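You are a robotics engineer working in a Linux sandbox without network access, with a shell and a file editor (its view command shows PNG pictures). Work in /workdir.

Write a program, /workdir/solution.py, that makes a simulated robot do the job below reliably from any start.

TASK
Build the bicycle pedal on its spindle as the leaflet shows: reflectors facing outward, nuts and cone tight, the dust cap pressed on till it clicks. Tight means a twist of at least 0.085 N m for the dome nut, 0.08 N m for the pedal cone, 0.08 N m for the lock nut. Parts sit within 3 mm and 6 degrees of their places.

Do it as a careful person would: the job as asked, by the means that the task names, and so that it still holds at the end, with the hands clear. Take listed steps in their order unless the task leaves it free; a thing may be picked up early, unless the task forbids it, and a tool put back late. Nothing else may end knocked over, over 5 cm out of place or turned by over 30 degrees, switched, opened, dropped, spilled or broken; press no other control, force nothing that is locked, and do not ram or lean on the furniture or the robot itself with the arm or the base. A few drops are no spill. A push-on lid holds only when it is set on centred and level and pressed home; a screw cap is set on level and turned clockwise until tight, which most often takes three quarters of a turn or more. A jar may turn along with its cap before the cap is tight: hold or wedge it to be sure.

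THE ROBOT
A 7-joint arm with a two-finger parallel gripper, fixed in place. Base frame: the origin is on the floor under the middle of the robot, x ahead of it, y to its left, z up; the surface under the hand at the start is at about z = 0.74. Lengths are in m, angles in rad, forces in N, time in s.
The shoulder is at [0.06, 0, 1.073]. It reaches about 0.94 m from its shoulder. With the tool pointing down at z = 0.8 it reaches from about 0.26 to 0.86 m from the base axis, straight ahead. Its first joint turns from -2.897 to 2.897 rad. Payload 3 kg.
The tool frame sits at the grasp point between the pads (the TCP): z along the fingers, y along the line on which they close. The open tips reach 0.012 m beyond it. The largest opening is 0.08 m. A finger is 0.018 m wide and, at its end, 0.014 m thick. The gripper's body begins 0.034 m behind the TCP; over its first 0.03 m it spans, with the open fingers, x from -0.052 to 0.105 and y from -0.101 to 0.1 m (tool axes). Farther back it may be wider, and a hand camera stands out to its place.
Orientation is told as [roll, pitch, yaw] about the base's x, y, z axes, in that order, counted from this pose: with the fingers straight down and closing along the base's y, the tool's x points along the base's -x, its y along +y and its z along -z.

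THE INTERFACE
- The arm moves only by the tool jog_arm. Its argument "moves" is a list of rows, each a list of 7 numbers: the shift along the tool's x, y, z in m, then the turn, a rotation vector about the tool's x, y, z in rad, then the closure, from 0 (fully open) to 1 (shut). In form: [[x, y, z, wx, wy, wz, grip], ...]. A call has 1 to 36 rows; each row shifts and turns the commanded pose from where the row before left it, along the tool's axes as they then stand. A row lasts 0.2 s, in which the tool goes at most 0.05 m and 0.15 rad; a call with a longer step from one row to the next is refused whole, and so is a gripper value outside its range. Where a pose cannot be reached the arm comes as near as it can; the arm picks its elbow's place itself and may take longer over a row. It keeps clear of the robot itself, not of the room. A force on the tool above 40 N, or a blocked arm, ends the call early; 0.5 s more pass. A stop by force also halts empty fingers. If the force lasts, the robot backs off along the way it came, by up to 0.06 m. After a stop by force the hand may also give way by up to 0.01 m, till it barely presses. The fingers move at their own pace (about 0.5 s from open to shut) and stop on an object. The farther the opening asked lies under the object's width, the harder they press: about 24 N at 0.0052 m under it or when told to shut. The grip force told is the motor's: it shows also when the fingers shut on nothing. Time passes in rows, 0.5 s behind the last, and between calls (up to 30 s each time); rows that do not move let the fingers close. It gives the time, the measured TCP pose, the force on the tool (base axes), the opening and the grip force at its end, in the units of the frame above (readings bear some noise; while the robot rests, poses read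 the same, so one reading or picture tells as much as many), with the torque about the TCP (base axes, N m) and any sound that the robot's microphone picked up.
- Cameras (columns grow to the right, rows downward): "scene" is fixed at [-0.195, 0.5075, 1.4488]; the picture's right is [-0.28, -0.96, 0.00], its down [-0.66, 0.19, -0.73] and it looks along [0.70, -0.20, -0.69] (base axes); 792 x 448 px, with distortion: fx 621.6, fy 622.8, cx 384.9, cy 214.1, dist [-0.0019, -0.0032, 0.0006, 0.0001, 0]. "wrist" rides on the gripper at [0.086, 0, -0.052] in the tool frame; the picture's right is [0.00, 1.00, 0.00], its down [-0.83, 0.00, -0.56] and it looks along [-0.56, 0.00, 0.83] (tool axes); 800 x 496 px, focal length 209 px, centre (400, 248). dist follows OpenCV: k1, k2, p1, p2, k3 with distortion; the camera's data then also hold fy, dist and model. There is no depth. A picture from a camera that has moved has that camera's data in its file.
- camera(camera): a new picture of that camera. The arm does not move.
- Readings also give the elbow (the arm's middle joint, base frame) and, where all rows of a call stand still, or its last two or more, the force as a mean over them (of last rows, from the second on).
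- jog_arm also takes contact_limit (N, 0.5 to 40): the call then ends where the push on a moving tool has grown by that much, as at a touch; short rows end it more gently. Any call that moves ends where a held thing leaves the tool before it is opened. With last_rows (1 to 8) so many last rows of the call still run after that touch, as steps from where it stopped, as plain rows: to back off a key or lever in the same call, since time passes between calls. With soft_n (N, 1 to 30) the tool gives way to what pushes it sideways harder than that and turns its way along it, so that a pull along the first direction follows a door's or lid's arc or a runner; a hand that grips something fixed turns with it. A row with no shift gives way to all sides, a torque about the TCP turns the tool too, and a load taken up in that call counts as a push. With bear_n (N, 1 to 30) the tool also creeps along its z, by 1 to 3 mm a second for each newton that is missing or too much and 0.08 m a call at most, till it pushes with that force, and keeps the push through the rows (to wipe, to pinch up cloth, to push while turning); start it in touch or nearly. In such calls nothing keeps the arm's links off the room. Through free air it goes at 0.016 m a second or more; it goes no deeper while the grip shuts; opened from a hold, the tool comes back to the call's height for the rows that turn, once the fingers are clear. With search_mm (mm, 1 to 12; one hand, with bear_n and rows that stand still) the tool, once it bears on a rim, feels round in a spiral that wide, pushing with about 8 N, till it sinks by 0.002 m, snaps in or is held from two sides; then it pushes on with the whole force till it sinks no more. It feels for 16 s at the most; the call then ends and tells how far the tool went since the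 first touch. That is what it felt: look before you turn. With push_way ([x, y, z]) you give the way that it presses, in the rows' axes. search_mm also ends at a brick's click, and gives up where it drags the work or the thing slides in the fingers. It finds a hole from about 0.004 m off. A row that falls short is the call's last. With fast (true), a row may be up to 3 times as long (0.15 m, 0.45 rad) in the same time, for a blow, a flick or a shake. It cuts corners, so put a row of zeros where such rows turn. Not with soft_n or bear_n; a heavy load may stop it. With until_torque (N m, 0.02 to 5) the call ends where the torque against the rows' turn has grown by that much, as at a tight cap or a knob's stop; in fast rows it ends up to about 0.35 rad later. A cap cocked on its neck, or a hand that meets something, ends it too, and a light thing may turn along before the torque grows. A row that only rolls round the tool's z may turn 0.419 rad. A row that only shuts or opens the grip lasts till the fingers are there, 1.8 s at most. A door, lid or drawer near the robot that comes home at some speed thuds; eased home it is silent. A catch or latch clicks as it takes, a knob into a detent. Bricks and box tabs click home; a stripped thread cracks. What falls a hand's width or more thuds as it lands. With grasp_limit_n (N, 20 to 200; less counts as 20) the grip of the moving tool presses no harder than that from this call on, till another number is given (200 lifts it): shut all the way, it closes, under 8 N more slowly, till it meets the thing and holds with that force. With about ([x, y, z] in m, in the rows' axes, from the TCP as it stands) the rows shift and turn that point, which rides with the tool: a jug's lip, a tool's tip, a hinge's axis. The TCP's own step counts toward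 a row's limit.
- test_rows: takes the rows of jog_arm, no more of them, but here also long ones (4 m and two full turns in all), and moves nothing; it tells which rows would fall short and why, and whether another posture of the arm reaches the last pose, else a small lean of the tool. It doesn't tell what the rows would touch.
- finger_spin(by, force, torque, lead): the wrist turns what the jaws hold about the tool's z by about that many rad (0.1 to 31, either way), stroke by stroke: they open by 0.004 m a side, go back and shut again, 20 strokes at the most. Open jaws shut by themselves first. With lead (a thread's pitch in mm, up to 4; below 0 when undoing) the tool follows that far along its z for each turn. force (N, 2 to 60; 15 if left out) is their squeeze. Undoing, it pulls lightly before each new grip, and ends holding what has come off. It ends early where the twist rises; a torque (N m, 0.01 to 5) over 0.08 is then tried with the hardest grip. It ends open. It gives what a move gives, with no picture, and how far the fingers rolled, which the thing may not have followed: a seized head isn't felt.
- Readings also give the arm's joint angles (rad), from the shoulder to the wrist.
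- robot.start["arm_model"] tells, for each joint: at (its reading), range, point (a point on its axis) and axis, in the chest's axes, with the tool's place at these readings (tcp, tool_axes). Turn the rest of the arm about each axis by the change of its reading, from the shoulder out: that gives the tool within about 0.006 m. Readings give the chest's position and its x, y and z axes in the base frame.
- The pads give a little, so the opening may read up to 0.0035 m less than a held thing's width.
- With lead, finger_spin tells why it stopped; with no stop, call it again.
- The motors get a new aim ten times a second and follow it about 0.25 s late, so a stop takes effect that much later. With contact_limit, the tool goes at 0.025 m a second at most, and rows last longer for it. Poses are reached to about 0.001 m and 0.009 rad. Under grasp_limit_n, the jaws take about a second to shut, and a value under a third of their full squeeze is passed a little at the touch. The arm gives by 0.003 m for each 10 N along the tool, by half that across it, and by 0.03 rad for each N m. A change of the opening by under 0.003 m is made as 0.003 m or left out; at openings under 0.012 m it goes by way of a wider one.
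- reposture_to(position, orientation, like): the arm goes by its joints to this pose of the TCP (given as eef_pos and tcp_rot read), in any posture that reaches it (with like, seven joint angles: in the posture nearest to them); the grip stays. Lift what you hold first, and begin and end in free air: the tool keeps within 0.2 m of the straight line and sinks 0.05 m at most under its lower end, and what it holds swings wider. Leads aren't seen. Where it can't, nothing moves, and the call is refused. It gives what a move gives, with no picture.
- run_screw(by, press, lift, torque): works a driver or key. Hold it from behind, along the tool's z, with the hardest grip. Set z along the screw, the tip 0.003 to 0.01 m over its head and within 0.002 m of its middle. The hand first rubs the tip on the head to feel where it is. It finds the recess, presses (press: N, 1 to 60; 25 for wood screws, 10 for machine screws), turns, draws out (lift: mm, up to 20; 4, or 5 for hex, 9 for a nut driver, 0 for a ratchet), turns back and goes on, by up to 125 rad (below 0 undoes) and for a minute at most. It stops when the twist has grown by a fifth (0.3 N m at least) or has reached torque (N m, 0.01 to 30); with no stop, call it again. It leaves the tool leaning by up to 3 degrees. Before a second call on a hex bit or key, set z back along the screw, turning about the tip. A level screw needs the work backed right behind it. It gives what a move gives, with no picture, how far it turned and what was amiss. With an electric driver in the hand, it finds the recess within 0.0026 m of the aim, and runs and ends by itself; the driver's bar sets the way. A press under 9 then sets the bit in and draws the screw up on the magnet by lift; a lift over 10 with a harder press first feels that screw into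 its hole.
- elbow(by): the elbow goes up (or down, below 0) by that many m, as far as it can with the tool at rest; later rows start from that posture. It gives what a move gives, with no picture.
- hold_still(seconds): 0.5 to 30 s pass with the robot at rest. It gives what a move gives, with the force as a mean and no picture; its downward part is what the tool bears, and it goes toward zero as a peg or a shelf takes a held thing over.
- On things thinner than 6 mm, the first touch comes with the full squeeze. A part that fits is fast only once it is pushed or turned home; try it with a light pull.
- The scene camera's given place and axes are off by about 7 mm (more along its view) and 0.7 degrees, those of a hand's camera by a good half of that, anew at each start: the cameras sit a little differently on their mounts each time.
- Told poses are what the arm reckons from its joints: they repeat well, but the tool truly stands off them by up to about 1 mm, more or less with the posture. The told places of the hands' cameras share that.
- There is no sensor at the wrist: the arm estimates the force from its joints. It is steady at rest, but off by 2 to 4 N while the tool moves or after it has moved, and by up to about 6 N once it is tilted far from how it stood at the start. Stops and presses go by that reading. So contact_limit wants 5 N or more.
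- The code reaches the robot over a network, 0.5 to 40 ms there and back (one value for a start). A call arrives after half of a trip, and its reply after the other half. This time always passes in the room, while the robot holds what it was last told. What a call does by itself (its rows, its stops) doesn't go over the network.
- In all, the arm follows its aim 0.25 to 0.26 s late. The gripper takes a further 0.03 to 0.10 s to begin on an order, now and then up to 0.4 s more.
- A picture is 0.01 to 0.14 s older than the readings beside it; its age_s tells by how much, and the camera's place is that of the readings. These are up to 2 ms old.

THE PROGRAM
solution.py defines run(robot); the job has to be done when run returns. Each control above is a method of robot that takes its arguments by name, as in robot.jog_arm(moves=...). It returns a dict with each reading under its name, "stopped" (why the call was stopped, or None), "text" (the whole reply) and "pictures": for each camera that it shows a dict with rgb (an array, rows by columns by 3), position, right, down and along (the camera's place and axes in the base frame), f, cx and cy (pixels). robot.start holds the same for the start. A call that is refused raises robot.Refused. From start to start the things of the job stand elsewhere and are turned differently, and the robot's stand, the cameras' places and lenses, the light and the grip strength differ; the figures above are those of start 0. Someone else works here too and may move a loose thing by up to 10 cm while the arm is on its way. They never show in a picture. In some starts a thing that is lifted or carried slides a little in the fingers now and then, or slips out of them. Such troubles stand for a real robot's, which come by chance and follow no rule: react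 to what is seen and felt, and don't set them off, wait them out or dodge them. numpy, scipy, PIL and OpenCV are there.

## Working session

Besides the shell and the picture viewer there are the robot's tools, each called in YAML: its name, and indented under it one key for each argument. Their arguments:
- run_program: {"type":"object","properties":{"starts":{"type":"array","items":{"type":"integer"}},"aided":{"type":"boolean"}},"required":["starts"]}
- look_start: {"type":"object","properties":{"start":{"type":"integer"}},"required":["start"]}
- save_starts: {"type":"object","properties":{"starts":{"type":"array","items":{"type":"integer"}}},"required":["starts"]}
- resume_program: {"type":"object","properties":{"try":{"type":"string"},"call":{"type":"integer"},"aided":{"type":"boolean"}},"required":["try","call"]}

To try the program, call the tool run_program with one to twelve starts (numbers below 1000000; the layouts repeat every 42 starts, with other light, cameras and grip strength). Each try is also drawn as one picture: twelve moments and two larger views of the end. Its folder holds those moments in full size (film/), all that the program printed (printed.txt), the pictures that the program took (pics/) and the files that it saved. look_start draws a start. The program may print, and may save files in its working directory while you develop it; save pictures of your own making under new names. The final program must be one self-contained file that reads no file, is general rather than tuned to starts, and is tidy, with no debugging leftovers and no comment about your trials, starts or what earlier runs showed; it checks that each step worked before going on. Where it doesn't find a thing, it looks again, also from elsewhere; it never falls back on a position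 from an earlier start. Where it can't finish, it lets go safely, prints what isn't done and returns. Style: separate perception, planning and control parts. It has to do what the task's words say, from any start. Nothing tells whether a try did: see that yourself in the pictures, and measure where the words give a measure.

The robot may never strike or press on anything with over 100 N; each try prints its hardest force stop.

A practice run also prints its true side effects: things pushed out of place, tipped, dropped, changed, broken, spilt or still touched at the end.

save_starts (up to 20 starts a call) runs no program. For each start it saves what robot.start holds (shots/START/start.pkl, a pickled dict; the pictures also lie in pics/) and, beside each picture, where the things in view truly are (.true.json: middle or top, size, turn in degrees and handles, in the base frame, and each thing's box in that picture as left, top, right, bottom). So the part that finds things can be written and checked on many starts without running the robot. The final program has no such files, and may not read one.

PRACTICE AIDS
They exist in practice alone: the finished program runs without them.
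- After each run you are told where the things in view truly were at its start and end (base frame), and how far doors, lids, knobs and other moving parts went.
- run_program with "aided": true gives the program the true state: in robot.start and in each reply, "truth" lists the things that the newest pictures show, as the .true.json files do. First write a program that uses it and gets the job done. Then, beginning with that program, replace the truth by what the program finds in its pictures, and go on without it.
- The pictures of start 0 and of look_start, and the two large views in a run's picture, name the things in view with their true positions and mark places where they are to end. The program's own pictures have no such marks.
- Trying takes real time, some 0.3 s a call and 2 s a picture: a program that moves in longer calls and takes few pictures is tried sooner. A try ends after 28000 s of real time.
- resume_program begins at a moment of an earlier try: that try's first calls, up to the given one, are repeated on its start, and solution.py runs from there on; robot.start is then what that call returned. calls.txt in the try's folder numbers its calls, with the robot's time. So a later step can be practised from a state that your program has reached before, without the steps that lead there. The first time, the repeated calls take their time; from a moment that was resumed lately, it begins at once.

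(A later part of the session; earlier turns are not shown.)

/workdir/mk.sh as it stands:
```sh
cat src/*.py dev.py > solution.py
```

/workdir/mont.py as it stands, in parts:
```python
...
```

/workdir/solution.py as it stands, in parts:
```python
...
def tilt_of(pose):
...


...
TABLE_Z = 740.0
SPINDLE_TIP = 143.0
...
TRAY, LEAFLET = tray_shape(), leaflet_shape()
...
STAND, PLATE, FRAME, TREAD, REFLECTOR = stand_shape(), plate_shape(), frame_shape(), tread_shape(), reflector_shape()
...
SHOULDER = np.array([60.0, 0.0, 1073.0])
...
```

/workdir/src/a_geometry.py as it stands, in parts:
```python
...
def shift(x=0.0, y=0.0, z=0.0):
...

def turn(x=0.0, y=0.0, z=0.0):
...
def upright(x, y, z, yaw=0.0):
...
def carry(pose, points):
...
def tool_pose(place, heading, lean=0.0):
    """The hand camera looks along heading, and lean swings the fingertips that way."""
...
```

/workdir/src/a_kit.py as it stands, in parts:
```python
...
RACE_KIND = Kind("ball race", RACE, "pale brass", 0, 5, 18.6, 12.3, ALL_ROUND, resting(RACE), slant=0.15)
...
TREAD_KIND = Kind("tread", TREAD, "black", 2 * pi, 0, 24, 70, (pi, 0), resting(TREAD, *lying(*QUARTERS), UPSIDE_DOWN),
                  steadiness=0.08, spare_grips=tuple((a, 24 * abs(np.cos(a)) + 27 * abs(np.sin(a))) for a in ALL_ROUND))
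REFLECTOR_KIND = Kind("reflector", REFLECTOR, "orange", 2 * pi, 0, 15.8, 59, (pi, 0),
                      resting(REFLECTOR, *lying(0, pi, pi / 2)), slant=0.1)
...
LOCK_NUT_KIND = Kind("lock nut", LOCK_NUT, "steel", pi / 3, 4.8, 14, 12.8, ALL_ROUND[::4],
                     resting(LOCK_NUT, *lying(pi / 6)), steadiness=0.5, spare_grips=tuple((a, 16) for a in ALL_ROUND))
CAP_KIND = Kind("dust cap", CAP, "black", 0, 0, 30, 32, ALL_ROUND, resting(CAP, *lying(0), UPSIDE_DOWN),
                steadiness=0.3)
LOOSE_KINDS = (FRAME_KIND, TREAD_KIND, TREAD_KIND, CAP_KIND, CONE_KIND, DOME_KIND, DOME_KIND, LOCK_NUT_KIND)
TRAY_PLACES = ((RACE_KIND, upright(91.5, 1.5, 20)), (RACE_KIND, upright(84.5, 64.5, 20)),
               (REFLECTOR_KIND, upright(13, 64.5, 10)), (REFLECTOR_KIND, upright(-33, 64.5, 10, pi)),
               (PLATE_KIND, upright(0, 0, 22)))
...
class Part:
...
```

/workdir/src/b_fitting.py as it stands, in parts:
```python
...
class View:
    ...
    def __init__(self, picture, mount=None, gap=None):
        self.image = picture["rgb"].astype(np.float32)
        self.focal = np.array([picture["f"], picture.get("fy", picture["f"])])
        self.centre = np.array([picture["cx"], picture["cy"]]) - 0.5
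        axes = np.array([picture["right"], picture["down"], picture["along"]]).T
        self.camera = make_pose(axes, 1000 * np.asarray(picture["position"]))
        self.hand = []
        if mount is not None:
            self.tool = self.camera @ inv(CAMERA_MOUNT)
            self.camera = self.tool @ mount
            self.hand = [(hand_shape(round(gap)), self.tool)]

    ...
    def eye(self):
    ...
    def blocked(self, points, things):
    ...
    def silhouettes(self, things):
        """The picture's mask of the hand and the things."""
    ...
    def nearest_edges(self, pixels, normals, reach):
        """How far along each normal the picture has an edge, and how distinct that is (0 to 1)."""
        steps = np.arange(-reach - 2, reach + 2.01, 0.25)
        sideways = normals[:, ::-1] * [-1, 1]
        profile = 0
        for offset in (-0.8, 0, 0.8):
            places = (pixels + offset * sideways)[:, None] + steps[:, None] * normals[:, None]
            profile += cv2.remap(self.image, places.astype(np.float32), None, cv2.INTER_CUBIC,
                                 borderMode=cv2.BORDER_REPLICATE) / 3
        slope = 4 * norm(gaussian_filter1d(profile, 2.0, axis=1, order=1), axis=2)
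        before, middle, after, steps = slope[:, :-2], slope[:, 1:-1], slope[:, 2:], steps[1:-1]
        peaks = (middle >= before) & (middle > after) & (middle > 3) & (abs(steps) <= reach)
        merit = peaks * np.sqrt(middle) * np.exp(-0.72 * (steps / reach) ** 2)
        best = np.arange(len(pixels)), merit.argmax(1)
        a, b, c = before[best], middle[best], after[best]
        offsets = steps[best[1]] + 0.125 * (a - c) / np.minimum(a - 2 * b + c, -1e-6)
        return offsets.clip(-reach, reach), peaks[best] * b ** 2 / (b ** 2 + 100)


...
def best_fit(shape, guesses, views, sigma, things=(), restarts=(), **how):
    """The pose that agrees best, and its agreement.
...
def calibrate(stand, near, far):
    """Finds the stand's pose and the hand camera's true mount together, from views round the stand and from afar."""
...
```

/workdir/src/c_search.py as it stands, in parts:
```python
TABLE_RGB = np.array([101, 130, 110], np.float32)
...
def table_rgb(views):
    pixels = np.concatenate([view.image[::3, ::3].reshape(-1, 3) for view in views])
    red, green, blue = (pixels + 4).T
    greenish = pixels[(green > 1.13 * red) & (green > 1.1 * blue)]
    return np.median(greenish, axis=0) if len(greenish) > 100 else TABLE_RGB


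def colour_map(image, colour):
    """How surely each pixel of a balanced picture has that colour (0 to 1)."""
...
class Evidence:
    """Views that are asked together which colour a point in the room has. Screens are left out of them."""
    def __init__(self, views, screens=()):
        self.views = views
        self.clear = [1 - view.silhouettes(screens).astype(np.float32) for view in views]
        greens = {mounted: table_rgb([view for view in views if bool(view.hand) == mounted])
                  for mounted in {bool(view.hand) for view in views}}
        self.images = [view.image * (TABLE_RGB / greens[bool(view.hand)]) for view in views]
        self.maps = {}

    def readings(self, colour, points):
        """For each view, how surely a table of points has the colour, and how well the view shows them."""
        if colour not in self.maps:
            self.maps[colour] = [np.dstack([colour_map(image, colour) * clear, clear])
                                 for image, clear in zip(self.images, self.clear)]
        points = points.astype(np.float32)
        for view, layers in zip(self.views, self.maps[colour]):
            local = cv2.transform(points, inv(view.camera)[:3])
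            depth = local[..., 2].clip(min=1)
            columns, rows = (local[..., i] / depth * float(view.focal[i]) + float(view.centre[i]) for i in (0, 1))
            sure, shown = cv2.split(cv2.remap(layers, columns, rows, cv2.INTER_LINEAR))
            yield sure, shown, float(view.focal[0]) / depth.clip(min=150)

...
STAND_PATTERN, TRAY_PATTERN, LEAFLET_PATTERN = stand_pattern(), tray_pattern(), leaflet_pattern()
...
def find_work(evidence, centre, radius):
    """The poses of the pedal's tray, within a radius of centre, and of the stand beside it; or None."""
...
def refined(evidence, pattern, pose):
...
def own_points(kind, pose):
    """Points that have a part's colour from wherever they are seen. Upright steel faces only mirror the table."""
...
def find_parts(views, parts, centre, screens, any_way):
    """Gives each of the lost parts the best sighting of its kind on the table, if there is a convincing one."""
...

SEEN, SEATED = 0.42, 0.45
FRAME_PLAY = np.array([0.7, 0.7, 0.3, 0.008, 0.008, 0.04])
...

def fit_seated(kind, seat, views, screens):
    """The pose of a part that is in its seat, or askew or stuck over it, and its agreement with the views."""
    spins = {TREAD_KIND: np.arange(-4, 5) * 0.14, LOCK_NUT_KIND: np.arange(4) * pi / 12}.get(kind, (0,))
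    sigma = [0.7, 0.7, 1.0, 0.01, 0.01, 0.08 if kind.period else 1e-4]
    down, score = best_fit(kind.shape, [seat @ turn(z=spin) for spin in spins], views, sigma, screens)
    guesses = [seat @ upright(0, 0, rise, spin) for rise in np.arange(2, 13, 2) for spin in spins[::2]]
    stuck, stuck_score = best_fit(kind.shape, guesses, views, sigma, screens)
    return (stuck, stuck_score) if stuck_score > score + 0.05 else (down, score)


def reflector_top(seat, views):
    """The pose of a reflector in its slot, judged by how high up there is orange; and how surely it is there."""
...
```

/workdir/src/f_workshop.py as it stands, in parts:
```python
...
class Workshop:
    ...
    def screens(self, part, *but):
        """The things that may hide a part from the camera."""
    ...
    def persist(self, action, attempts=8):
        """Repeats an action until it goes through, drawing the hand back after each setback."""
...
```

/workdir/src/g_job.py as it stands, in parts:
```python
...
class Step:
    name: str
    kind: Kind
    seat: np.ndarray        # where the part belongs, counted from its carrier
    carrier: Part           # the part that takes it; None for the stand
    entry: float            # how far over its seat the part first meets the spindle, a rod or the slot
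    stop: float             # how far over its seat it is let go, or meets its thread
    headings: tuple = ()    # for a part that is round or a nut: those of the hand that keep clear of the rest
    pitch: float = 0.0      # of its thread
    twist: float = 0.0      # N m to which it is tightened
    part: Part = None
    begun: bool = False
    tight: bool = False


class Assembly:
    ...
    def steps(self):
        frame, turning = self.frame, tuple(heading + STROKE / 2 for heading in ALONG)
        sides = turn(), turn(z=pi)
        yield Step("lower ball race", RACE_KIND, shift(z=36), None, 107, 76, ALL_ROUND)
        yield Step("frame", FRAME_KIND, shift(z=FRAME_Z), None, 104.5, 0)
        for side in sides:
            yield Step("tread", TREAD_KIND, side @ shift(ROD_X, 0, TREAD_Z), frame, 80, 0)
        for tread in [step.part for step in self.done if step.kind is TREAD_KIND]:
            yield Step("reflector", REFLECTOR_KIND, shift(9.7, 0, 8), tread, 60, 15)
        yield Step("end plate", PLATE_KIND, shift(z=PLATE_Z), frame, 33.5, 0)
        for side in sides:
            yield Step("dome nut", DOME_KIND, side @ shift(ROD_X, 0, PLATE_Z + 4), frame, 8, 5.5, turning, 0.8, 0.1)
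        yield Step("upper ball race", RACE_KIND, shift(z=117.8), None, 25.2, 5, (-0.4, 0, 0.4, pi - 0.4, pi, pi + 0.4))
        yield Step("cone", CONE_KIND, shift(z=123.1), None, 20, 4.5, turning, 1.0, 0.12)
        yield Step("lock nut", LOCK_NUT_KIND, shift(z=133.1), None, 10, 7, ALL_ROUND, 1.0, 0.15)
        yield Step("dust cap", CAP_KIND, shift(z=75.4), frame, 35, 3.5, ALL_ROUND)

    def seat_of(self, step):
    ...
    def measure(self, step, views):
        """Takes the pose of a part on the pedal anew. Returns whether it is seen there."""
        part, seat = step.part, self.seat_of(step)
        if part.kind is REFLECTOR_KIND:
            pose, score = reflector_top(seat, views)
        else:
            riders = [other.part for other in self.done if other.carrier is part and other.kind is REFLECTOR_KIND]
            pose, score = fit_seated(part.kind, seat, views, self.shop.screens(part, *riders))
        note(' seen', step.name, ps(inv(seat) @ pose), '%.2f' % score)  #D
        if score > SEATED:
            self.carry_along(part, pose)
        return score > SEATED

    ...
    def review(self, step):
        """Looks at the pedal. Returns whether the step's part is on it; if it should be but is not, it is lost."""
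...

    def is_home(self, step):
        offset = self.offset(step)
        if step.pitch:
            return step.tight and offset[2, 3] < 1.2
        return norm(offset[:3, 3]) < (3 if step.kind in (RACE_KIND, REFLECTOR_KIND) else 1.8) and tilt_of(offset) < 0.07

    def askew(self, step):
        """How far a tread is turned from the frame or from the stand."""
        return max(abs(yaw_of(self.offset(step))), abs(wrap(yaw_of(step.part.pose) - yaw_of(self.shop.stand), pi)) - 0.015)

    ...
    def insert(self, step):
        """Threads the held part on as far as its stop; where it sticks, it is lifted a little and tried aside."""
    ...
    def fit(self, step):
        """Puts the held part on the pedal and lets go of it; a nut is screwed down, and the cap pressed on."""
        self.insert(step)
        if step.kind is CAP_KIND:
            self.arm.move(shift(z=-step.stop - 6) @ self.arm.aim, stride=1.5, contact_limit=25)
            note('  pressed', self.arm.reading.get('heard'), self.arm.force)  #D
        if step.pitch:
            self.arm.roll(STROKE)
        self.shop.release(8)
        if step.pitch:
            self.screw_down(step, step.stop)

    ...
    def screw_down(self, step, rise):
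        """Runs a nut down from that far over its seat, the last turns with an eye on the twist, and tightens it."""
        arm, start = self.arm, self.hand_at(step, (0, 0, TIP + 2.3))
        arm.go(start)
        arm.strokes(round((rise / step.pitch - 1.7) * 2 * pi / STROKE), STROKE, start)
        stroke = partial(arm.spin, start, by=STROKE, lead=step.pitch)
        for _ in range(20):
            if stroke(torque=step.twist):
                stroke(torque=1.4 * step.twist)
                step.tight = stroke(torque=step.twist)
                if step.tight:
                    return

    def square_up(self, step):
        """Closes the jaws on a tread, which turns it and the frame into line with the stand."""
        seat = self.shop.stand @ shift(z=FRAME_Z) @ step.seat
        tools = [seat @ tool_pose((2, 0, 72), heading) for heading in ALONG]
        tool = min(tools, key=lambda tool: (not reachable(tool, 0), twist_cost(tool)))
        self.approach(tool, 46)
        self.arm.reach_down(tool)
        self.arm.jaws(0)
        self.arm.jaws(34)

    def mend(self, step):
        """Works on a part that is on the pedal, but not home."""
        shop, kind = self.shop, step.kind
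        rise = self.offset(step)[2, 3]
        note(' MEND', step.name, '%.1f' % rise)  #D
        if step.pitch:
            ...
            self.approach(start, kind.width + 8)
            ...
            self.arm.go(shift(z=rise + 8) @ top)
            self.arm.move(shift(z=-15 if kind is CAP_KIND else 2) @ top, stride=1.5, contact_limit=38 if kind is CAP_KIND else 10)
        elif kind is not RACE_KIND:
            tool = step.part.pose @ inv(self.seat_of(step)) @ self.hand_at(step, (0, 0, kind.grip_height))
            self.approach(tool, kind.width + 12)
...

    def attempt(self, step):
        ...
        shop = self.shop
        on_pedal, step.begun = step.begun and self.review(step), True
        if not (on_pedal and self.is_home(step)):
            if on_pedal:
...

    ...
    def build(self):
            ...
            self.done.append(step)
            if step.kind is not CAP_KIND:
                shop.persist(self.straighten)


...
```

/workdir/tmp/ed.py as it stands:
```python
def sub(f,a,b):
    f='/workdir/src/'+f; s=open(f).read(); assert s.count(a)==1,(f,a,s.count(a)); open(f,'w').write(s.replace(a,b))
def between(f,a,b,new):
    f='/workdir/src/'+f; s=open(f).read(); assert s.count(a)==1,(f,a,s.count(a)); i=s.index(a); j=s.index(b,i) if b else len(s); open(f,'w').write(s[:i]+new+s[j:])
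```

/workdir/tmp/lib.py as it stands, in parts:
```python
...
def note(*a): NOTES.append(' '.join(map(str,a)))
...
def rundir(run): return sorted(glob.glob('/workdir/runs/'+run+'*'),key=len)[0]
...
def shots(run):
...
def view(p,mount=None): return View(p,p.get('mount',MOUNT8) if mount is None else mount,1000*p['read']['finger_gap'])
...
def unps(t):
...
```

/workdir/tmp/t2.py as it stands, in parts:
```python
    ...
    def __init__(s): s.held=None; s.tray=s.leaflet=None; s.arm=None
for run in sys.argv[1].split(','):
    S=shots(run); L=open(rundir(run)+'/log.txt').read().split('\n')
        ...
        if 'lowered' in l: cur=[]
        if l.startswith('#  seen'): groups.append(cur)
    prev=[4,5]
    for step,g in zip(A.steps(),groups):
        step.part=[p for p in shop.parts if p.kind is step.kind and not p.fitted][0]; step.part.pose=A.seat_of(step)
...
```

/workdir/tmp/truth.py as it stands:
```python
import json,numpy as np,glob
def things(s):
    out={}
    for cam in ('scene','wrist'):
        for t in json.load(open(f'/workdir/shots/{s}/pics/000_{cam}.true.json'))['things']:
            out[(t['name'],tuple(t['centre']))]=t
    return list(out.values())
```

View /workdir/tmp/m1.png

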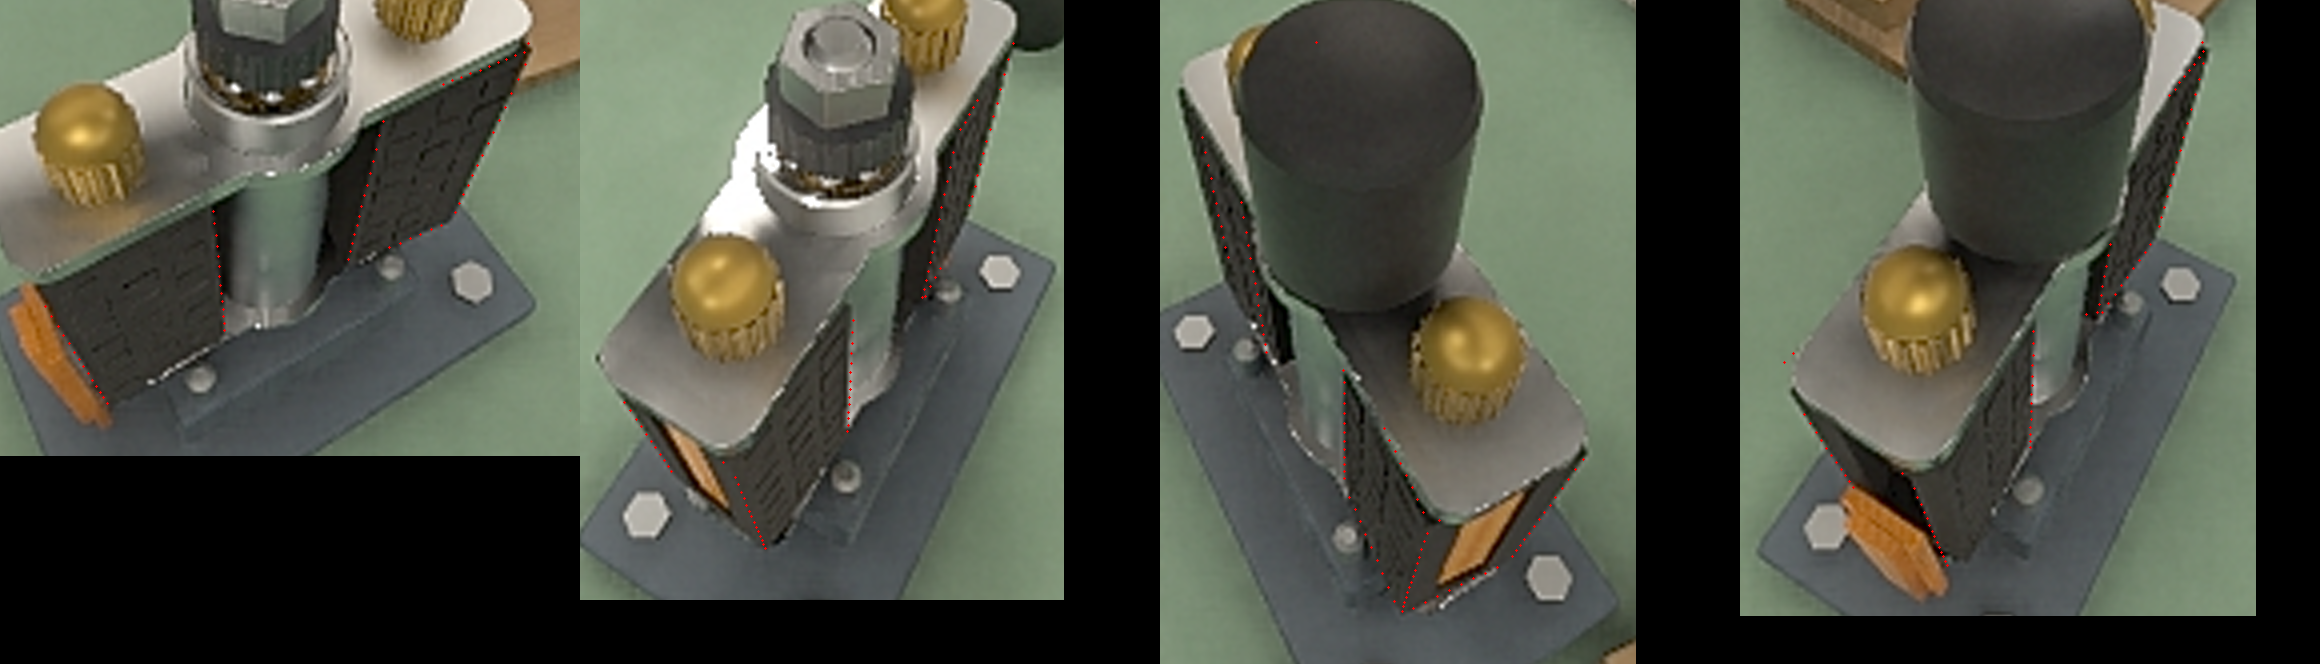

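```bash
cd /workdir; cat > tmp/t4.py <<'E'
exec(open('tmp/t2.py').read().split("    for step,g in zip")[0].replace('for run in sys.argv[1].split(\',\'):','def setup(run):')+'    return S,shop,A,groups\n')
def seen_share(kind,pose,views,screens):
    ev=Evidence(views); pts=carry(pose,own_points(kind,np.eye(4))); out=[]
    for v,(sure,shown,_) in zip(views,ev.readings(kind.colour,pts[None])):
        free=~v.blocked(pts,screens); out.append((sure[0]*free).sum()/max(free.sum(),5))
    return np.round(out,2)
for run in sys.argv[1].split(','):
    S,shop,A,groups=setup(run); prev=[4,5]
    for step,g in zip(A.steps(),groups):
        step.part=[p for p in shop.parts if p.kind is step.kind and not p.fitted][0]; step.part.pose=A.seat_of(step)
        out=[seen_share(step.kind,step.part.pose,[view(S[i],S[g[0]]['mount']) for i in gg],shop.screens(step.part)) for gg in (prev,g)]
        print(run[9:],step.name,*out)
        step.part.lost=False; step.part.fitted=True; A.done.append(step); prev=g
E
python3 tmp/t4.py 026_start0,026_start8
```

```text
0 lower ball race [0. 0.] [0.54 0.5  0.   0.   0.   0.22]
0 frame [0.   0.   0.11 0.   0.   0.16] [0.72 0.93 0.72 0.38 0.34 0.25 0.77]
0 tread [0.01 0.03 0.1  0.05 0.01 0.   0.15] [0.97 0.97 0.98 0.   0.   0.   0.97]
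0 tread [0.07 0.04 0.   0.   0.   0.   0.16] [0.98 0.99 0.96 0.94 0.88 0.   0.98]
0 reflector [0. 0. 0. 0. 0. 0. 0.] [0. 0. 0. 0. 0. 0.]
0 reflector [0. 0. 0. 0. 0. 0.] [0. 0. 0. 0. 0. 0.]
0 end plate [0.05 0.02 0.   0.   0.   0.12] [0.81 0.93 0.99 0.   0.   0.73]
0 dome nut [0.   0.   0.   0.   0.   0.02] [0.81 0.82 0.   0.   0.   0.  ]
0 dome nut [0.   0.   0.   0.   0.   0.01] [0.88 0.98 0.32 0.   0.   0.98]
0 upper ball race [0. 0. 0. 0. 0. 0.] [0.14 0.24 0.   0.   0.   0.54]
0 cone [0.2  0.32 0.   0.   0.   0.04] [0.97 0.92 0.   0.   0.   0.96]
0 lock nut [0.42 0.23 0.   0.   0.   0.43] [0.27 0.29 0.   0.   0.   0.26]
0 dust cap [0.32 0.13 0.   0.   0.   0.51] [0.95 0.88]
8 lower ball race [0. 0.] [0.44 0.4  0.29 0.   0.02 0.34]
8 frame [0.   0.   0.   0.   0.01 0.16] [0.6  0.89 0.8  0.   0.   0.   0.47]
8 tread [0.06 0.2  0.07 0.   0.   0.   0.17] [1.   0.99 0.99 1.   1.   0.87 1.  ]
8 tread [0.01 0.03 0.26 0.04 0.   0.01 0.28] [1.   0.98 0.96 0.31 0.   0.   0.99]
8 reflector [0. 0. 0. 0. 0. 0. 0.] [0. 0. 0. 0. 0. 0.]
8 reflector [0. 0. 0. 0. 0. 0.] [0. 0. 0. 0. 0. 0.]
8 end plate [0.04 0.03 0.26 0.   0.   0.02] [0.67 0.9  0.   0.   0.   0.79]
8 dome nut [0.   0.   0.   0.   0.   0.01] [0.88 0.84 0.   0.   0.   0.  ]
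8 dome nut [0.   0.   0.   0.   0.   0.01] [0.86 0.98 0.   0.   0.   0.96]
8 upper ball race [0. 0. 0. 0. 0. 0.] [0.19 0.18 0.   0.   0.   0.29]
8 cone [0.13 0.17 0.   0.   0.   0.06] [1.   0.99 0.   0.   0.   1.  ]
8 lock nut [0.4  0.23 0.   0.   0.   0.36] [0.98 0.94 0.   0.   0.   0.65]
8 dust cap [0.23 0.16 0.   0.   0.   0.53] [0.97 0.95]
```

```bash
cd /workdir; python3 - <<'E'
exec(open('tmp/ed.py').read())
between('c_search.py','def fit_seated(',None,'''def colour_shares(evidence, colour, points, screens=()):
    """For each view, the share of those points that are in plain sight which have the colour."""
    shares = []
    for view, (sure, _, _) in zip(evidence.views, evidence.readings(colour, points[None])):
        free = ~view.blocked(points, screens)
        shares.append(sure[0] @ free / max(free.sum(), 5))
    return np.array(shares)


def fit_seated(kind, seat, views, screens):
    """The pose of a part that is in its seat, or askew or stuck over it; and how surely it is there (0 to 1)."""
    evidence = Evidence(views)
    if kind is REFLECTOR_KIND:
        top = np.array([[x, y, 57.5] for x in (0, 1.5, 3) for y in (-3, 0, 3)])
        shares = [colour_shares(evidence, kind.colour, carry(seat, top + [0, 0, rise])).min() for rise in range(30)]
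        note('  orange', np.round(shares[:14:2], 2))  #D
        return seat @ shift(z=max(0, np.argmax(np.r_[shares, 0] < 0.5) - 5)), shares[0]
    points = own_points(kind, np.eye(4))
    if kind is RACE_KIND:
        poses = [seat @ shift(z=rise) for rise in np.arange(0, TABLE_Z + SPINDLE_TIP - seat[2, 3] - 15, 3)]
        return seat, min(1, 10 * max(colour_shares(evidence, kind.colour, carry(pose, points), screens).min() for pose in poses))
    spins = {TREAD_KIND: np.arange(-4, 5) * 0.14, LOCK_NUT_KIND: np.arange(4) * pi / 12}.get(kind, (0,))
    sigma = [0.4, 0.4, 1.0, 0.005, 0.005, 0.08 if kind.period else 1e-4]
    down = best_fit(kind.shape, [seat @ turn(z=spin) for spin in spins], views, sigma, screens)
    stuck = best_fit(kind.shape, [seat @ upright(0, 0, rise, spin) for rise in np.arange(2, 13, 2) for spin in spins[::2]],
                     views, sigma, screens)
    pose, score = stuck if stuck[1] > down[1] + 0.05 else down
    note('  edges %.2f %.2f' % (down[1], stuck[1]), colour_shares(evidence, kind.colour, carry(pose, points), screens).round(2))  #D
    return pose, (score + min(1, colour_shares(evidence, kind.colour, carry(pose, points), screens).mean() / 0.7)) / 2
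''')
sub('c_search.py','SEEN, SEATED = 0.42, 0.45','SEEN, SEATED = 0.42, 0.6')
sub('g_job.py','''        if part.kind is REFLECTOR_KIND:
            pose, score = reflector_top(seat, views)
        else:
            riders = [other.part for other in self.done if other.carrier is part and other.kind is REFLECTOR_KIND]
            pose, score = fit_seated(part.kind, seat, views, self.shop.screens(part, *riders))
''','''        pose, score = fit_seated(part.kind, seat, views, self.shop.screens(part))
''')
sub('g_job.py','RACE_KIND, shift(z=36), None, 107, 76,','RACE_KIND, shift(z=36.5), None, 106.5, 75.5,')
sub('g_job.py','tool_pose((2, 0, 72), heading)','tool_pose((2, 0, 77), heading)')
sub('g_job.py','''            if step.kind is not CAP_KIND:
                shop.persist(self.straighten)
''','''            shop.persist(self.straighten)
''')
sub('g_job.py','(3 if step.kind in (RACE_KIND, REFLECTOR_KIND) else 1.8)','(3 if step.kind is REFLECTOR_KIND else 1.8)')
sub('g_job.py','        elif kind is not RACE_KIND:\n','        else:\n')
sub('g_job.py','''        part, seat = step.part, self.seat_of(step)
        pose, score''','''        part, seat = step.part, self.seat_of(step)
        pose, score''')
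s=open('tmp/t2.py').read().replace("groups.append(cur)","groups.append(list(cur))"); open('tmp/t2.py','w').write(s)
E
python3 tmp/t2.py 026_start0,026_start8 | cut -c1-200
```

```text
0 lower ball race ABS 0.00 | PRES    (0.00 0.00 0.00 yaw -0.0 tilt 0.0 0.0) 1.00 []
0 frame ABS 0.11 | PRES   edges 0.77 0.77 [0.67 0.92 0.7 ]    (-0.05 -0.26 0.20 yaw 0.5 tilt -0.0 -0.0) 0.88 []
0 tread ABS 0.21 | PRES   edges 0.68 0.68 [0.97 0.97 1.  ]    (-0.29 -0.42 -0.52 yaw 0.1 tilt -0.1 0.1) 0.84 []Traceback (most recent call last):
  File "/workdir/tmp/t2.py", line 24, in <module>
    tr=[n.split('yaw')[1].split('tilt')[0]+n[-4:] for n in NOTES]; NOTES.clear()
        ~~~~~~~~~~~~~~^^^
IndexError: list index out of range
```

```bash
cd /workdir; sed -i "s/+n\[-4:\] for n in NOTES\]/+n[-4:] for n in NOTES if 'yaw' in n]/" tmp/t2.py; python3 tmp/t2.py 026_start0,026_start8 | cut -c1-170 | sed 's/  */ /g'
```

```text
0 lower ball race ABS 0.00 | PRES (0.00 0.00 0.00 yaw -0.0 tilt 0.0 0.0) 1.00 []
0 frame ABS 0.11 | PRES edges 0.77 0.77 [0.67 0.92 0.7 ] (-0.05 -0.26 0.20 yaw 0.5 tilt -0.0 -0.0) 0.88 []
0 tread ABS 0.21 | PRES edges 0.68 0.68 [0.97 0.97 1. ] (-0.29 -0.42 -0.52 yaw 0.1 tilt -0.1 0.1) 0.84 []
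0 tread ABS 0.20 | PRES edges 0.72 0.72 [0.97 0.98 0.98] (-0.42 0.06 -0.38 yaw -0.7 tilt 0.3 -0.2) 0.86 [' -28.2 0.87']
0 reflector ABS 0.00 | PRES orange [0. 0. 0. 0. 0. 0. 0.] (0.00 -0.00 0.00 yaw -0.0 tilt 0.0 0.0) 0.00 [' -20.6 0.91', ' -0.8 0.83']
0 reflector ABS 0.00 | PRES orange [0.97 1. 0.72 0.44 0.08 0. 0. ] (-0.00 -0.00 1.00 yaw 0.0 tilt 0.0 0.0) 0.97 [' -20.6 0.87', ' -1.5 0.83']
0 end plate ABS 0.19 | PRES edges 0.74 0.74 [0.65 1. ] (-0.47 0.09 -0.03 yaw -0.3 tilt 0.1 -0.1) 0.87 [' 0.3 0.67', ' -1.1 0.71']
0 dome nut ABS 0.15 | PRES edges 0.73 0.74 [0.94 0.89] (0.09 -0.51 -0.00 yaw 0.0 tilt 0.0 0.0) 0.87 [' -17.2 0.85', ' -3.6 0.86']
0 dome nut ABS 0.12 | PRES edges 0.72 0.72 [0.9 0.94] (-0.07 0.67 0.81 yaw -0.0 tilt 0.0 -0.0) 0.86 [' -15.8 0.87', ' 1.5 0.84']
0 upper ball race ABS 0.00 | PRES (0.00 0.00 0.00 yaw -0.0 tilt 0.0 0.0) 1.00 [' -18.9 0.90', ' 0.3 0.90']
0 cone ABS 0.44 | PRES edges 0.66 0.66 [0.96 0.91] (0.07 0.18 -0.44 yaw 0.0 tilt 0.1 -0.0) 0.83 [' -18.0 0.91', ' -0.2 0.82']
0 lock nut ABS 0.44 | PRES edges 0.34 0.32 [0.27 0.31] (-0.01 0.02 -1.94 yaw 28.7 tilt 0.0 -0.0) 0.38 [' -19.3 0.92', ' -1.9 0.93']
0 dust cap ABS 0.28 | PRES edges 0.63 0.63 [0.93 0.89] (-0.43 0.33 0.95 yaw 0.0 tilt -0.1 -0.2) 0.81 [' -17.6 0.88', ' 0.5 0.90']
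8 lower ball race ABS 0.00 | PRES (0.00 0.00 0.00 yaw 0.0 tilt 0.0 0.0) 1.00 []
8 frame ABS 0.10 | PRES edges 0.78 0.78 [0.5 0.88 0.8 ] (0.11 -0.41 -0.03 yaw 0.1 tilt -0.0 -0.1) 0.89 []
8 tread ABS 0.22 | PRES edges 0.76 0.76 [1. 0.98 0.98] (0.35 -0.03 -0.17 yaw -1.2 tilt 0.1 0.1) 0.88 []
8 tread ABS 0.23 | PRES edges 0.78 0.78 [1. 1. 0.98] (-0.46 0.04 -0.31 yaw 0.2 tilt 0.0 -0.1) 0.89 [' -1.2 0.90']
8 reflector ABS 0.00 | PRES orange [0. 0. 0. 0. 0. 0. 0.] (0.00 0.00 0.00 yaw 0.0 tilt 0.0 0.0) 0.00 [' -1.8 0.87', ' 0.6 0.85']
8 reflector ABS 0.00 | PRES orange [0.93 0.99 0.6 0.23 0.01 0. 0. ] (0.00 0.00 0.00 yaw 0.0 tilt 0.0 0.0) 0.93 [' -2.2 0.90', ' -0.0 0.85']
8 end plate ABS 0.17 | PRES edges 0.80 0.81 [0.77 1. ] (0.23 -0.50 -0.22 yaw 0.1 tilt 0.3 -0.1) 0.90 [' 0.3 0.69', ' 0.0 0.77']
8 dome nut ABS 0.16 | PRES edges 0.78 0.79 [0.97 0.94] (0.02 -0.07 0.14 yaw 0.0 tilt -0.0 0.1) 0.89 [' 1.9 0.91', ' -5.8 0.89']
8 dome nut ABS 0.14 | PRES edges 0.70 0.71 [0.9 0.97] (-0.32 0.28 0.25 yaw 0.0 tilt 0.0 -0.0) 0.85 [' 2.8 0.92', ' -4.1 0.88']
8 upper ball race ABS 0.00 | PRES (0.00 0.00 0.00 yaw 0.0 tilt 0.0 0.0) 1.00 [' 3.2 0.86', ' -6.0 0.86']
8 cone ABS 0.41 | PRES edges 0.70 0.72 [1. 0.99] (-0.16 -0.07 -0.18 yaw 0.0 tilt 0.0 -0.0) 0.85 [' 1.8 0.89', ' -6.0 0.88']
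8 lock nut ABS 0.45 | PRES edges 0.86 0.86 [0.98 0.86] (-0.09 -0.21 -0.45 yaw 16.0 tilt -0.0 -0.0) 0.93 [' 1.9 0.91', ' -5.9 0.86']
8 dust cap ABS 0.32 | PRES edges 0.61 0.61 [0.96 0.94] (-0.15 0.21 -0.21 yaw -0.0 tilt 0.1 0.1) 0.80 [' -6.5 0.89', ' -6.1 0.86']
```

```bash
cd /workdir; python3 - <<'E'
exec(open('tmp/ed.py').read())
between('g_job.py','    def is_home(','    def askew(','''    def is_home(self, step):
        """Pictures tell heights only roughly, so a part that stays where it is when worked on is given more leeway."""
        offset = self.offset(step)
        if (step.pitch or step.kind is CAP_KIND) and not step.fast:
            return False
        return norm(offset[:3, 3]) < min(1.1 + 0.5 * step.attempts, 2.8) and tilt_of(offset) < 0.07

''')
sub('g_job.py','''    begun: bool = False
    tight: bool = False
''','''    attempts: int = 0
    fast: bool = False      # the nut has been tightened, or the cap pressed home
''')
sub('g_job.py','''                step.tight = stroke(torque=step.twist)
                if step.tight:''','''                step.fast = stroke(torque=step.twist)
                if step.fast:''')
sub('g_job.py','''        on_pedal, step.begun = step.begun and self.review(step), True
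''','''        step.attempts += 1
        on_pedal = step.attempts > 1 and self.review(step)
''')
sub('g_job.py','''            note('  pressed',''','''            step.fast = "snap" in self.arm.reading.get("heard", "")
            note('  pressed',''')
sub('g_job.py','''contact_limit=38 if kind is CAP_KIND else 10)
''','''contact_limit=38 if kind is CAP_KIND else 10)
            step.fast = True
''')
sub('g_job.py','''        self.insert(step)
        if step.kind is CAP_KIND:''','''        step.fast = False
        self.insert(step)
        if step.kind is CAP_KIND:''')
sub('c_search.py','np.argmax(np.r_[shares, 0] < 0.5) - 5','np.argmax(np.r_[shares, 0] < 0.5) - 7')
E
sh mk.sh; python3 -c "
import ast;ast.parse(open('solution.py').read())"; python3 -m pyflakes solution.py 2>/dev/null | head; grep -n "heard" runs/026_start8/log.txt | cut -c1-250 | head -5
```

```text
543:384 r1084 jog_arm {'moves': 8, 'contact_limit': 25} t968 [288.3 502.3 885.8] [0.003, -0.012, 1.848] F[-2.3, -1.5, 19.0] M[-0.04, 0.01, 0.18] g28.8/29 q-0.06 {'heard': 'snap'}
```

run_program:
  starts: [0,1,3,4,5,6,7,9,12,13,27,14]
  aided: true

```text
start 0: the simulator could not run this start; take another

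start 1: the simulator could not run this start; take another

start 3: the simulator could not run this start; take another

start 4: the program did not end by itself; ended at 32 s after 21 calls; force stops 0; side effects: none; picture: runs/028_start4/film.png
truly, at the start (base frame, m): pedal ball race middle [0.473, 0.393, 0.762], turned -46.0 degrees; pedal ball race middle [0.514, 0.442, 0.762], turned -46.0 degrees; pedal frame middle [0.178, 0.626, 0.782], turned -168.0 degrees; rubber tread middle [0.293, 0.691, 0.774], turned 101.0 degrees; pedal reflector middle [0.431, 0.528, 0.779], turned 134.0 degrees; rubber tread middle [0.241, 0.546, 0.774], turned 166.0 degrees; pedal reflector middle [0.465, 0.492, 0.779], turned -46.0 degrees; end plate middle [0.408, 0.458, 0.764], turned -46.0 degrees; dome nut middle [0.321, 0.517, 0.747], turned 113.0 degrees; dome nut middle [0.126, 0.548, 0.747], turned -58.0 degrees; pedal cone middle [0.352, 0.71, 0.745], turned -117.0 degrees; lock nut middle [0.271, 0.491, 0.744], turned 48.0 degrees; dust cap middle [0.462, 0.588, 0.757], turned 155.0 degrees; pedal parts board middle [0.451, 0.457, 0.753], turned -46.0 degrees
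truly, at the end (base frame, m): pedal ball race middle [0.473, 0.393, 0.762], turned -46.0 degrees; pedal ball race middle [0.514, 0.442, 0.762], turned -46.0 degrees; pedal frame middle [0.178, 0.626, 0.782], turned -168.0 degrees; rubber tread middle [0.293, 0.691, 0.774], turned 101.0 degrees; pedal reflector middle [0.431, 0.528, 0.779], turned 134.0 degrees; rubber tread middle [0.241, 0.546, 0.774], turned 166.0 degrees; pedal reflector middle [0.465, 0.492, 0.779], turned -46.0 degrees; end plate middle [0.408, 0.458, 0.764], turned -46.0 degrees; dome nut middle [0.321, 0.517, 0.747], turned 113.0 degrees; dome nut middle [0.126, 0.548, 0.747], turned -58.0 degrees; pedal cone middle [0.352, 0.71, 0.745], turned -117.0 degrees; lock nut middle [0.271, 0.491, 0.744], turned 48.0 degrees; hub ball race middle [0.039, 0.859, 0.762], turned -45.0 degrees; pawl middle [0.008, 0.828, 0.757], turned -45.0 degrees; snap ring middle [0.086, 0.902, 0.762], turned -45.0 degrees; pawl middle [-0.028, 0.863, 0.757], turned -45.0 degrees

start 5: the simulator could not run this start; take another

start 6: the simulator could not run this start; take another

start 7: the program did not end by itself; ended at 34 s after 21 calls; force stops 0; side effects: none; picture: runs/028_start7/film.png
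truly, at the start (base frame, m): pedal ball race middle [0.484, 0.495, 0.762], turned -53.0 degrees; pedal ball race middle [0.53, 0.538, 0.762], turned -53.0 degrees; pedal frame middle [0.194, 0.662, 0.782], turned -73.0 degrees; rubber tread middle [0.324, 0.439, 0.774], turned -112.0 degrees; pedal reflector middle [0.458, 0.634, 0.779], turned 127.0 degrees; rubber tread middle [0.352, 0.649, 0.774], turned 134.0 degrees; pedal reflector middle [0.488, 0.594, 0.779], turned -53.0 degrees; end plate middle [0.427, 0.567, 0.764], turned -53.0 degrees; dome nut middle [0.346, 0.713, 0.747], turned 126.0 degrees; dome nut middle [0.4, 0.381, 0.747], turned -122.0 degrees; pedal cone middle [0.594, 0.493, 0.745], turned -42.0 degrees; lock nut middle [0.288, 0.464, 0.744], turned -7.0 degrees; dust cap middle [0.24, 0.809, 0.757], turned 179.0 degrees; pawl middle [-0.028, 0.793, 0.757], turned -45.0 degrees; hub ball race middle [0.004, 0.824, 0.762], turned -45.0 degrees; snap ring middle [0.05, 0.866, 0.762], turned -45.0 degrees
truly, at the end (base frame, m): pedal ball race middle [0.484, 0.495, 0.762], turned -53.0 degrees; pedal ball race middle [0.53, 0.538, 0.762], turned -53.0 degrees; pedal frame middle [0.194, 0.662, 0.782], turned -73.0 degrees; rubber tread middle [0.324, 0.439, 0.774], turned -112.0 degrees; rubber tread middle [0.352, 0.649, 0.774], turned 134.0 degrees; end plate middle [0.427, 0.567, 0.764], turned -53.0 degrees; dome nut middle [0.4, 0.381, 0.747], turned -122.0 degrees; pedal cone middle [0.594, 0.493, 0.745], turned -42.0 degrees; lock nut middle [0.288, 0.464, 0.744], turned -7.0 degrees; dust cap middle [0.24, 0.809, 0.757], turned 179.0 degrees; pedal parts board middle [0.469, 0.561, 0.753], turned -53.0 degrees; bell striker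 middle [0.781, 0.263, 0.759], turned 35.0 degrees; bell dome middle [0.741, 0.147, 0.754], turned -45.0 degrees; bell parts board middle [0.812, 0.232, 0.75], turned -45.0 degrees; retaining collar middle [0.819, 0.225, 0.754], turned -45.0 degrees

start 9: the simulator could not run this start; take another

start 12: the simulator could not run this start; take another

start 13: the simulator could not run this start; take another

start 27: the simulator could not run this start; take another

start 14: the simulator could not run this start; take another
```

```bash
cd /workdir; ls runs | grep 028; for s in 4 7; do tail -3 runs/028_start$s/printed.txt; tail -3 runs/028_start$s/log.txt | cut -c1-200; done; free -m; dmesg 2>/dev/null | tail -5; cat /sys/fs/cgroup/memory.events /sys/fs/cgroup/memory.max /sys/fs/cgroup/memory.peak 2>/dev/null; ps aux --sort=-rss | head -5 | cut -c1-200
```

```text
028_start0
028_start1
028_start12
028_start13
028_start14
028_start27
028_start3
028_start4
028_start5
028_start6
028_start7
028_start9
21 camera wrist shot 9
# stand (323.21 606.37 740.00 yaw 135.0 tilt -0.0 -0.0) cal 0.73 [-2.5  1.9 -5. ]
# tray (407.94 457.93 739.99 yaw -46.2 tilt 0.0 -0.0) leaflet (514.88 682.50 740.00 yaw -39.1 tilt 0.0 -0.0)
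21 camera wrist shot 9
# stand (288.74 571.50 740.00 yaw 135.0 tilt 0.0 0.0) cal 0.64 [-2.9 -1.7 -3.3]
# tray (427.66 567.16 739.99 yaw -53.0 tilt 0.0 -0.0) leaflet (457.88 737.12 740.00 yaw -49.1 tilt 0.0 -0.0)
               total        used        free      shared  buff/cache   available
Mem:            3984         316        3732          13         120        3668
Swap:              0           0           0
USER       PID %CPU %MEM    VSZ   RSS TTY      STAT START   TIME COMMAND
root         1  0.3  0.3  66968 14468 ?        S<Ll 01:50   0:44 /process_api --firecracker-init --addr 0.0.0.0:2024 --max-ws-buffer-size 32768 --block-local-connections --log-vsock-port 5002 --contro
agent    19593  0.0  0.1   7112  4204 ?        R    05:10   0:00 ps aux --sort=-rss
agent    19595  0.0  0.0   7696  3344 ?        S    05:10   0:00 cut -c1-200
```

```bash
cd /workdir; for s in 0 1 3 5 6 9 12 13 14 27 4 7; do echo "$s: $(ls runs/028_start$s | tr '\n' ' ') | $(tail -1 runs/028_start$s/log.txt 2>/dev/null| cut -c1-100) $(stat -c %y runs/028_start$s | cut -c12-19)"; done
cat > tmp/m1.py <<'E'
import resource,time
t=time.time()
exec(open('tmp/lib.py').read())
def mem(n): print(n,'%.1f s'%(time.time()-t),resource.getrusage(0).ru_maxrss//1024,'MB')
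mem('import')
run='026_start8'; S=shots(run); L=open(rundir(run)+'/log.txt').read().split('\n')
stand=unps([l for l in L if l.startswith('# stand')][0][8:]); tl=[l for l in L if l.startswith('# tray')][0]; tray=unps(tl[7:]); leaf=unps(tl.split('leaflet')[1])
V=[view(S[i],S[12]['mount']) for i in range(10)]; mem('views')
find_work(Evidence(V[:2]),SHOULDER,900); mem('work')
calibrate(stand,V[3:9],V[:3]+V[9:]); mem('cal')
ev=Evidence(V); refined(ev,LEAFLET_PATTERN,leaf); refined(ev,TRAY_PATTERN,tray); mem('ev')
parts=[Part(kind, tray @ place, place) for kind, place in TRAY_PLACES]
loose=[Part(k,stand,lost=True) for k in LOOSE_KINDS]
find_parts(V,loose,stand[:3,3],[(STAND,stand),(TRAY,tray),(LEAFLET,leaf)]+[(p.kind.shape,p.pose) for p in parts],False); mem('parts')
print([p.lost for p in loose])
E
python3 tmp/m1.py
```

```text
0: log.txt pics printed.txt solution.py  | # tray (511.64 250.25 739.99 yaw -46.6 tilt 0.0 -0.0) leaflet (467.88 558.12 740.00 yaw -30.4 tilt 0 04:59:27
1: log.txt pics printed.txt solution.py  | # tray (331.24 436.71 739.98 yaw -44.6 tilt 0.0 -0.0) leaflet (312.12 714.50 740.00 yaw -57.3 tilt 0 04:59:27
3: log.txt pics printed.txt solution.py  | # tray (443.53 334.42 740.00 yaw -48.4 tilt 0.0 -0.0) leaflet (476.00 737.38 740.00 yaw -49.5 tilt 0 04:59:16
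5: log.txt pics printed.txt solution.py  | # tray (330.49 469.12 739.99 yaw -53.6 tilt 0.0 -0.0) leaflet (379.12 712.38 740.00 yaw -37.1 tilt 0 04:59:43
6: log.txt pics printed.txt solution.py  | # tray (559.91 -456.37 739.99 yaw -135.1 tilt -0.0 -0.0) leaflet (837.50 -432.25 740.00 yaw -139.8 t 04:59:28
9: log.txt pics printed.txt solution.py  | # tray (370.62 507.62 739.99 yaw -58.8 tilt 0.0 -0.0) leaflet (375.00 752.75 740.00 yaw -35.0 tilt 0 04:59:16
12: log.txt pics printed.txt solution.py  | # tray (435.33 417.30 739.99 yaw -47.2 tilt 0.0 -0.0) leaflet (422.25 687.25 740.00 yaw -26.6 tilt 0 04:59:28
13: log.txt pics printed.txt solution.py  | # tray (529.14 452.97 739.99 yaw -45.8 tilt 0.0 0.0) leaflet (558.00 803.62 740.00 yaw -56.0 tilt 0. 04:59:41
14: log.txt pics printed.txt solution.py  | # tray (456.93 419.12 739.99 yaw -46.6 tilt 0.0 -0.0) leaflet (543.00 719.75 740.00 yaw -50.9 tilt 0 04:59:42
27: log.txt pics printed.txt solution.py  | # tray (506.24 502.53 740.00 yaw -44.6 tilt 0.0 -0.0) leaflet (499.50 804.38 740.00 yaw -41.2 tilt 0 04:59:40
4: calls.txt film film.png log.txt pics printed.txt solution.py  | # tray (407.94 457.93 739.99 yaw -46.2 tilt 0.0 -0.0) leaflet (514.88 682.50 740.00 yaw -39.1 tilt 0 05:06:59
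7: calls.txt film film.png log.txt pics printed.txt solution.py  | # tray (427.66 567.16 739.99 yaw -53.0 tilt 0.0 -0.0) leaflet (457.88 737.12 740.00 yaw -49.1 tilt 0 05:01:45
import 0.6 s 101 MB
views 0.8 s 134 MB
work 1.0 s 199 MB
cal 5.7 s 199 MB
ev 6.1 s 337 MB
parts 23.4 s 554 MB
[False, False, False, False, False, False, False, False]
```

```bash
cd /workdir; python3 - <<'E'
exec(open('tmp/ed.py').read())
between('c_search.py','        self.clear = [1 - view','        points = points.astype(np.float32)','''        self.clear = [1 - view.silhouettes(screens) for view in views]
        self.gains = {mounted: TABLE_RGB / table_rgb([view for view in views if bool(view.hand) == mounted])
                      for mounted in {bool(view.hand) for view in views}}
        self.maps = {}

    def readings(self, colour, points):
        """For each view, how surely a table of points has the colour, and how well the view shows them."""
        if colour not in self.maps:
            maps = (colour_map(view.image * self.gains[bool(view.hand)], colour) for view in self.views)
            self.maps[colour] = [np.dstack([255 * sure * clear, 255 * clear]).astype(np.uint8)
                                 for sure, clear in zip(maps, self.clear)]
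''')
sub('c_search.py','cv2.split(cv2.remap(layers, columns, rows, cv2.INTER_LINEAR))','cv2.split(cv2.remap(layers, columns, rows, cv2.INTER_LINEAR) / np.float32(255))')
sub('b_fitting.py','self.image = picture["rgb"].astype(np.float32)','self.image = np.ascontiguousarray(picture["rgb"], np.uint8)')
sub('b_fitting.py','''borderMode=cv2.BORDER_REPLICATE) / 3''','''borderMode=cv2.BORDER_REPLICATE) / np.float32(3)''')
sub('c_search.py','red, green, blue = (pixels + 4).T','red, green, blue = (pixels + np.float32(4)).T')
sub('c_search.py','return np.median(greenish, axis=0) if','return np.median(greenish, axis=0).astype(np.float32) if')
E
python3 tmp/m1.py;  python3 tmp/h3.py 026_start0 "lock nut,reflector" | cut -c1-200
```

```text
import 0.4 s 101 MB
views 0.5 s 101 MB
work 0.7 s 140 MB
cal 5.2 s 140 MB
ev 5.5 s 166 MB
parts 21.9 s 213 MB
[False, False, False, False, False, False, False, False]Traceback (most recent call last):
  File "/workdir/tmp/h3.py", line 11, in <module>
    v=view(S[f]); h2=hold_in_flight(kind,h,v)
                     ~~~~~~~~~~~~~~^^^^^^^^^^
TypeError: hold_in_flight() missing 1 required positional argument: 'screens'
```

```bash
cd /workdir; sed -i 's/hold_in_flight(kind,h,v)/hold_in_flight(kind,h,v,[])/' tmp/h3.py; python3 tmp/h3.py 026_start0 "lock nut,reflector" | cut -c1-200; echo "cv2.setNumThreads(1)" >> dev.py; sh mk.sh; rm -rf runs/028_*
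```

```text
0 lock n conf [-0. -0. -0.] 0.82 | rest  [-3.48 -0.02 -0.01] [ -0.1   0.  -13.1] 0.80 | fl  [-0.01  0.02  0.04] [ 0.   0.  -0.2] 0.84 0.84 <- 0.83 | foot [-3.9 -0.  13.6]
0 reflec conf [ 2.2 -2.4 -0. ] 0.77 | rest  [-1.02  0.37 -0.02] [0.8 0.8 0.2] 0.60 | fl  [ 0.07  0.34 -0.18] [-0.4  0.  -1. ] 0.75 0.74 <- 0.62 | foot [ 2.3  0.9 58.9]
0 reflec conf [-2.   2.3 -0. ] 0.78 | rest  [ 0.12  0.58 -0.01] [-0.4  0.   0.3] 0.78 | fl  [0.45 0.05 0.06] [-0.1  0.5 -0.7] 0.77 0.77 <- 0.72 | foot [-1.9  0.9 58.8]
0 lock n conf [-0.1  3.2 -0. ] 0.80 | rest  [ 0.56 -0.07  0.  ] [-0.2 -0.   4.5] 0.82 | fl  [-0.01  0.01 -0.02] [-0.   0.1 -0.2] 0.81 0.81 <- 0.81 | foot [-2.1 -0.1 12.6]
```

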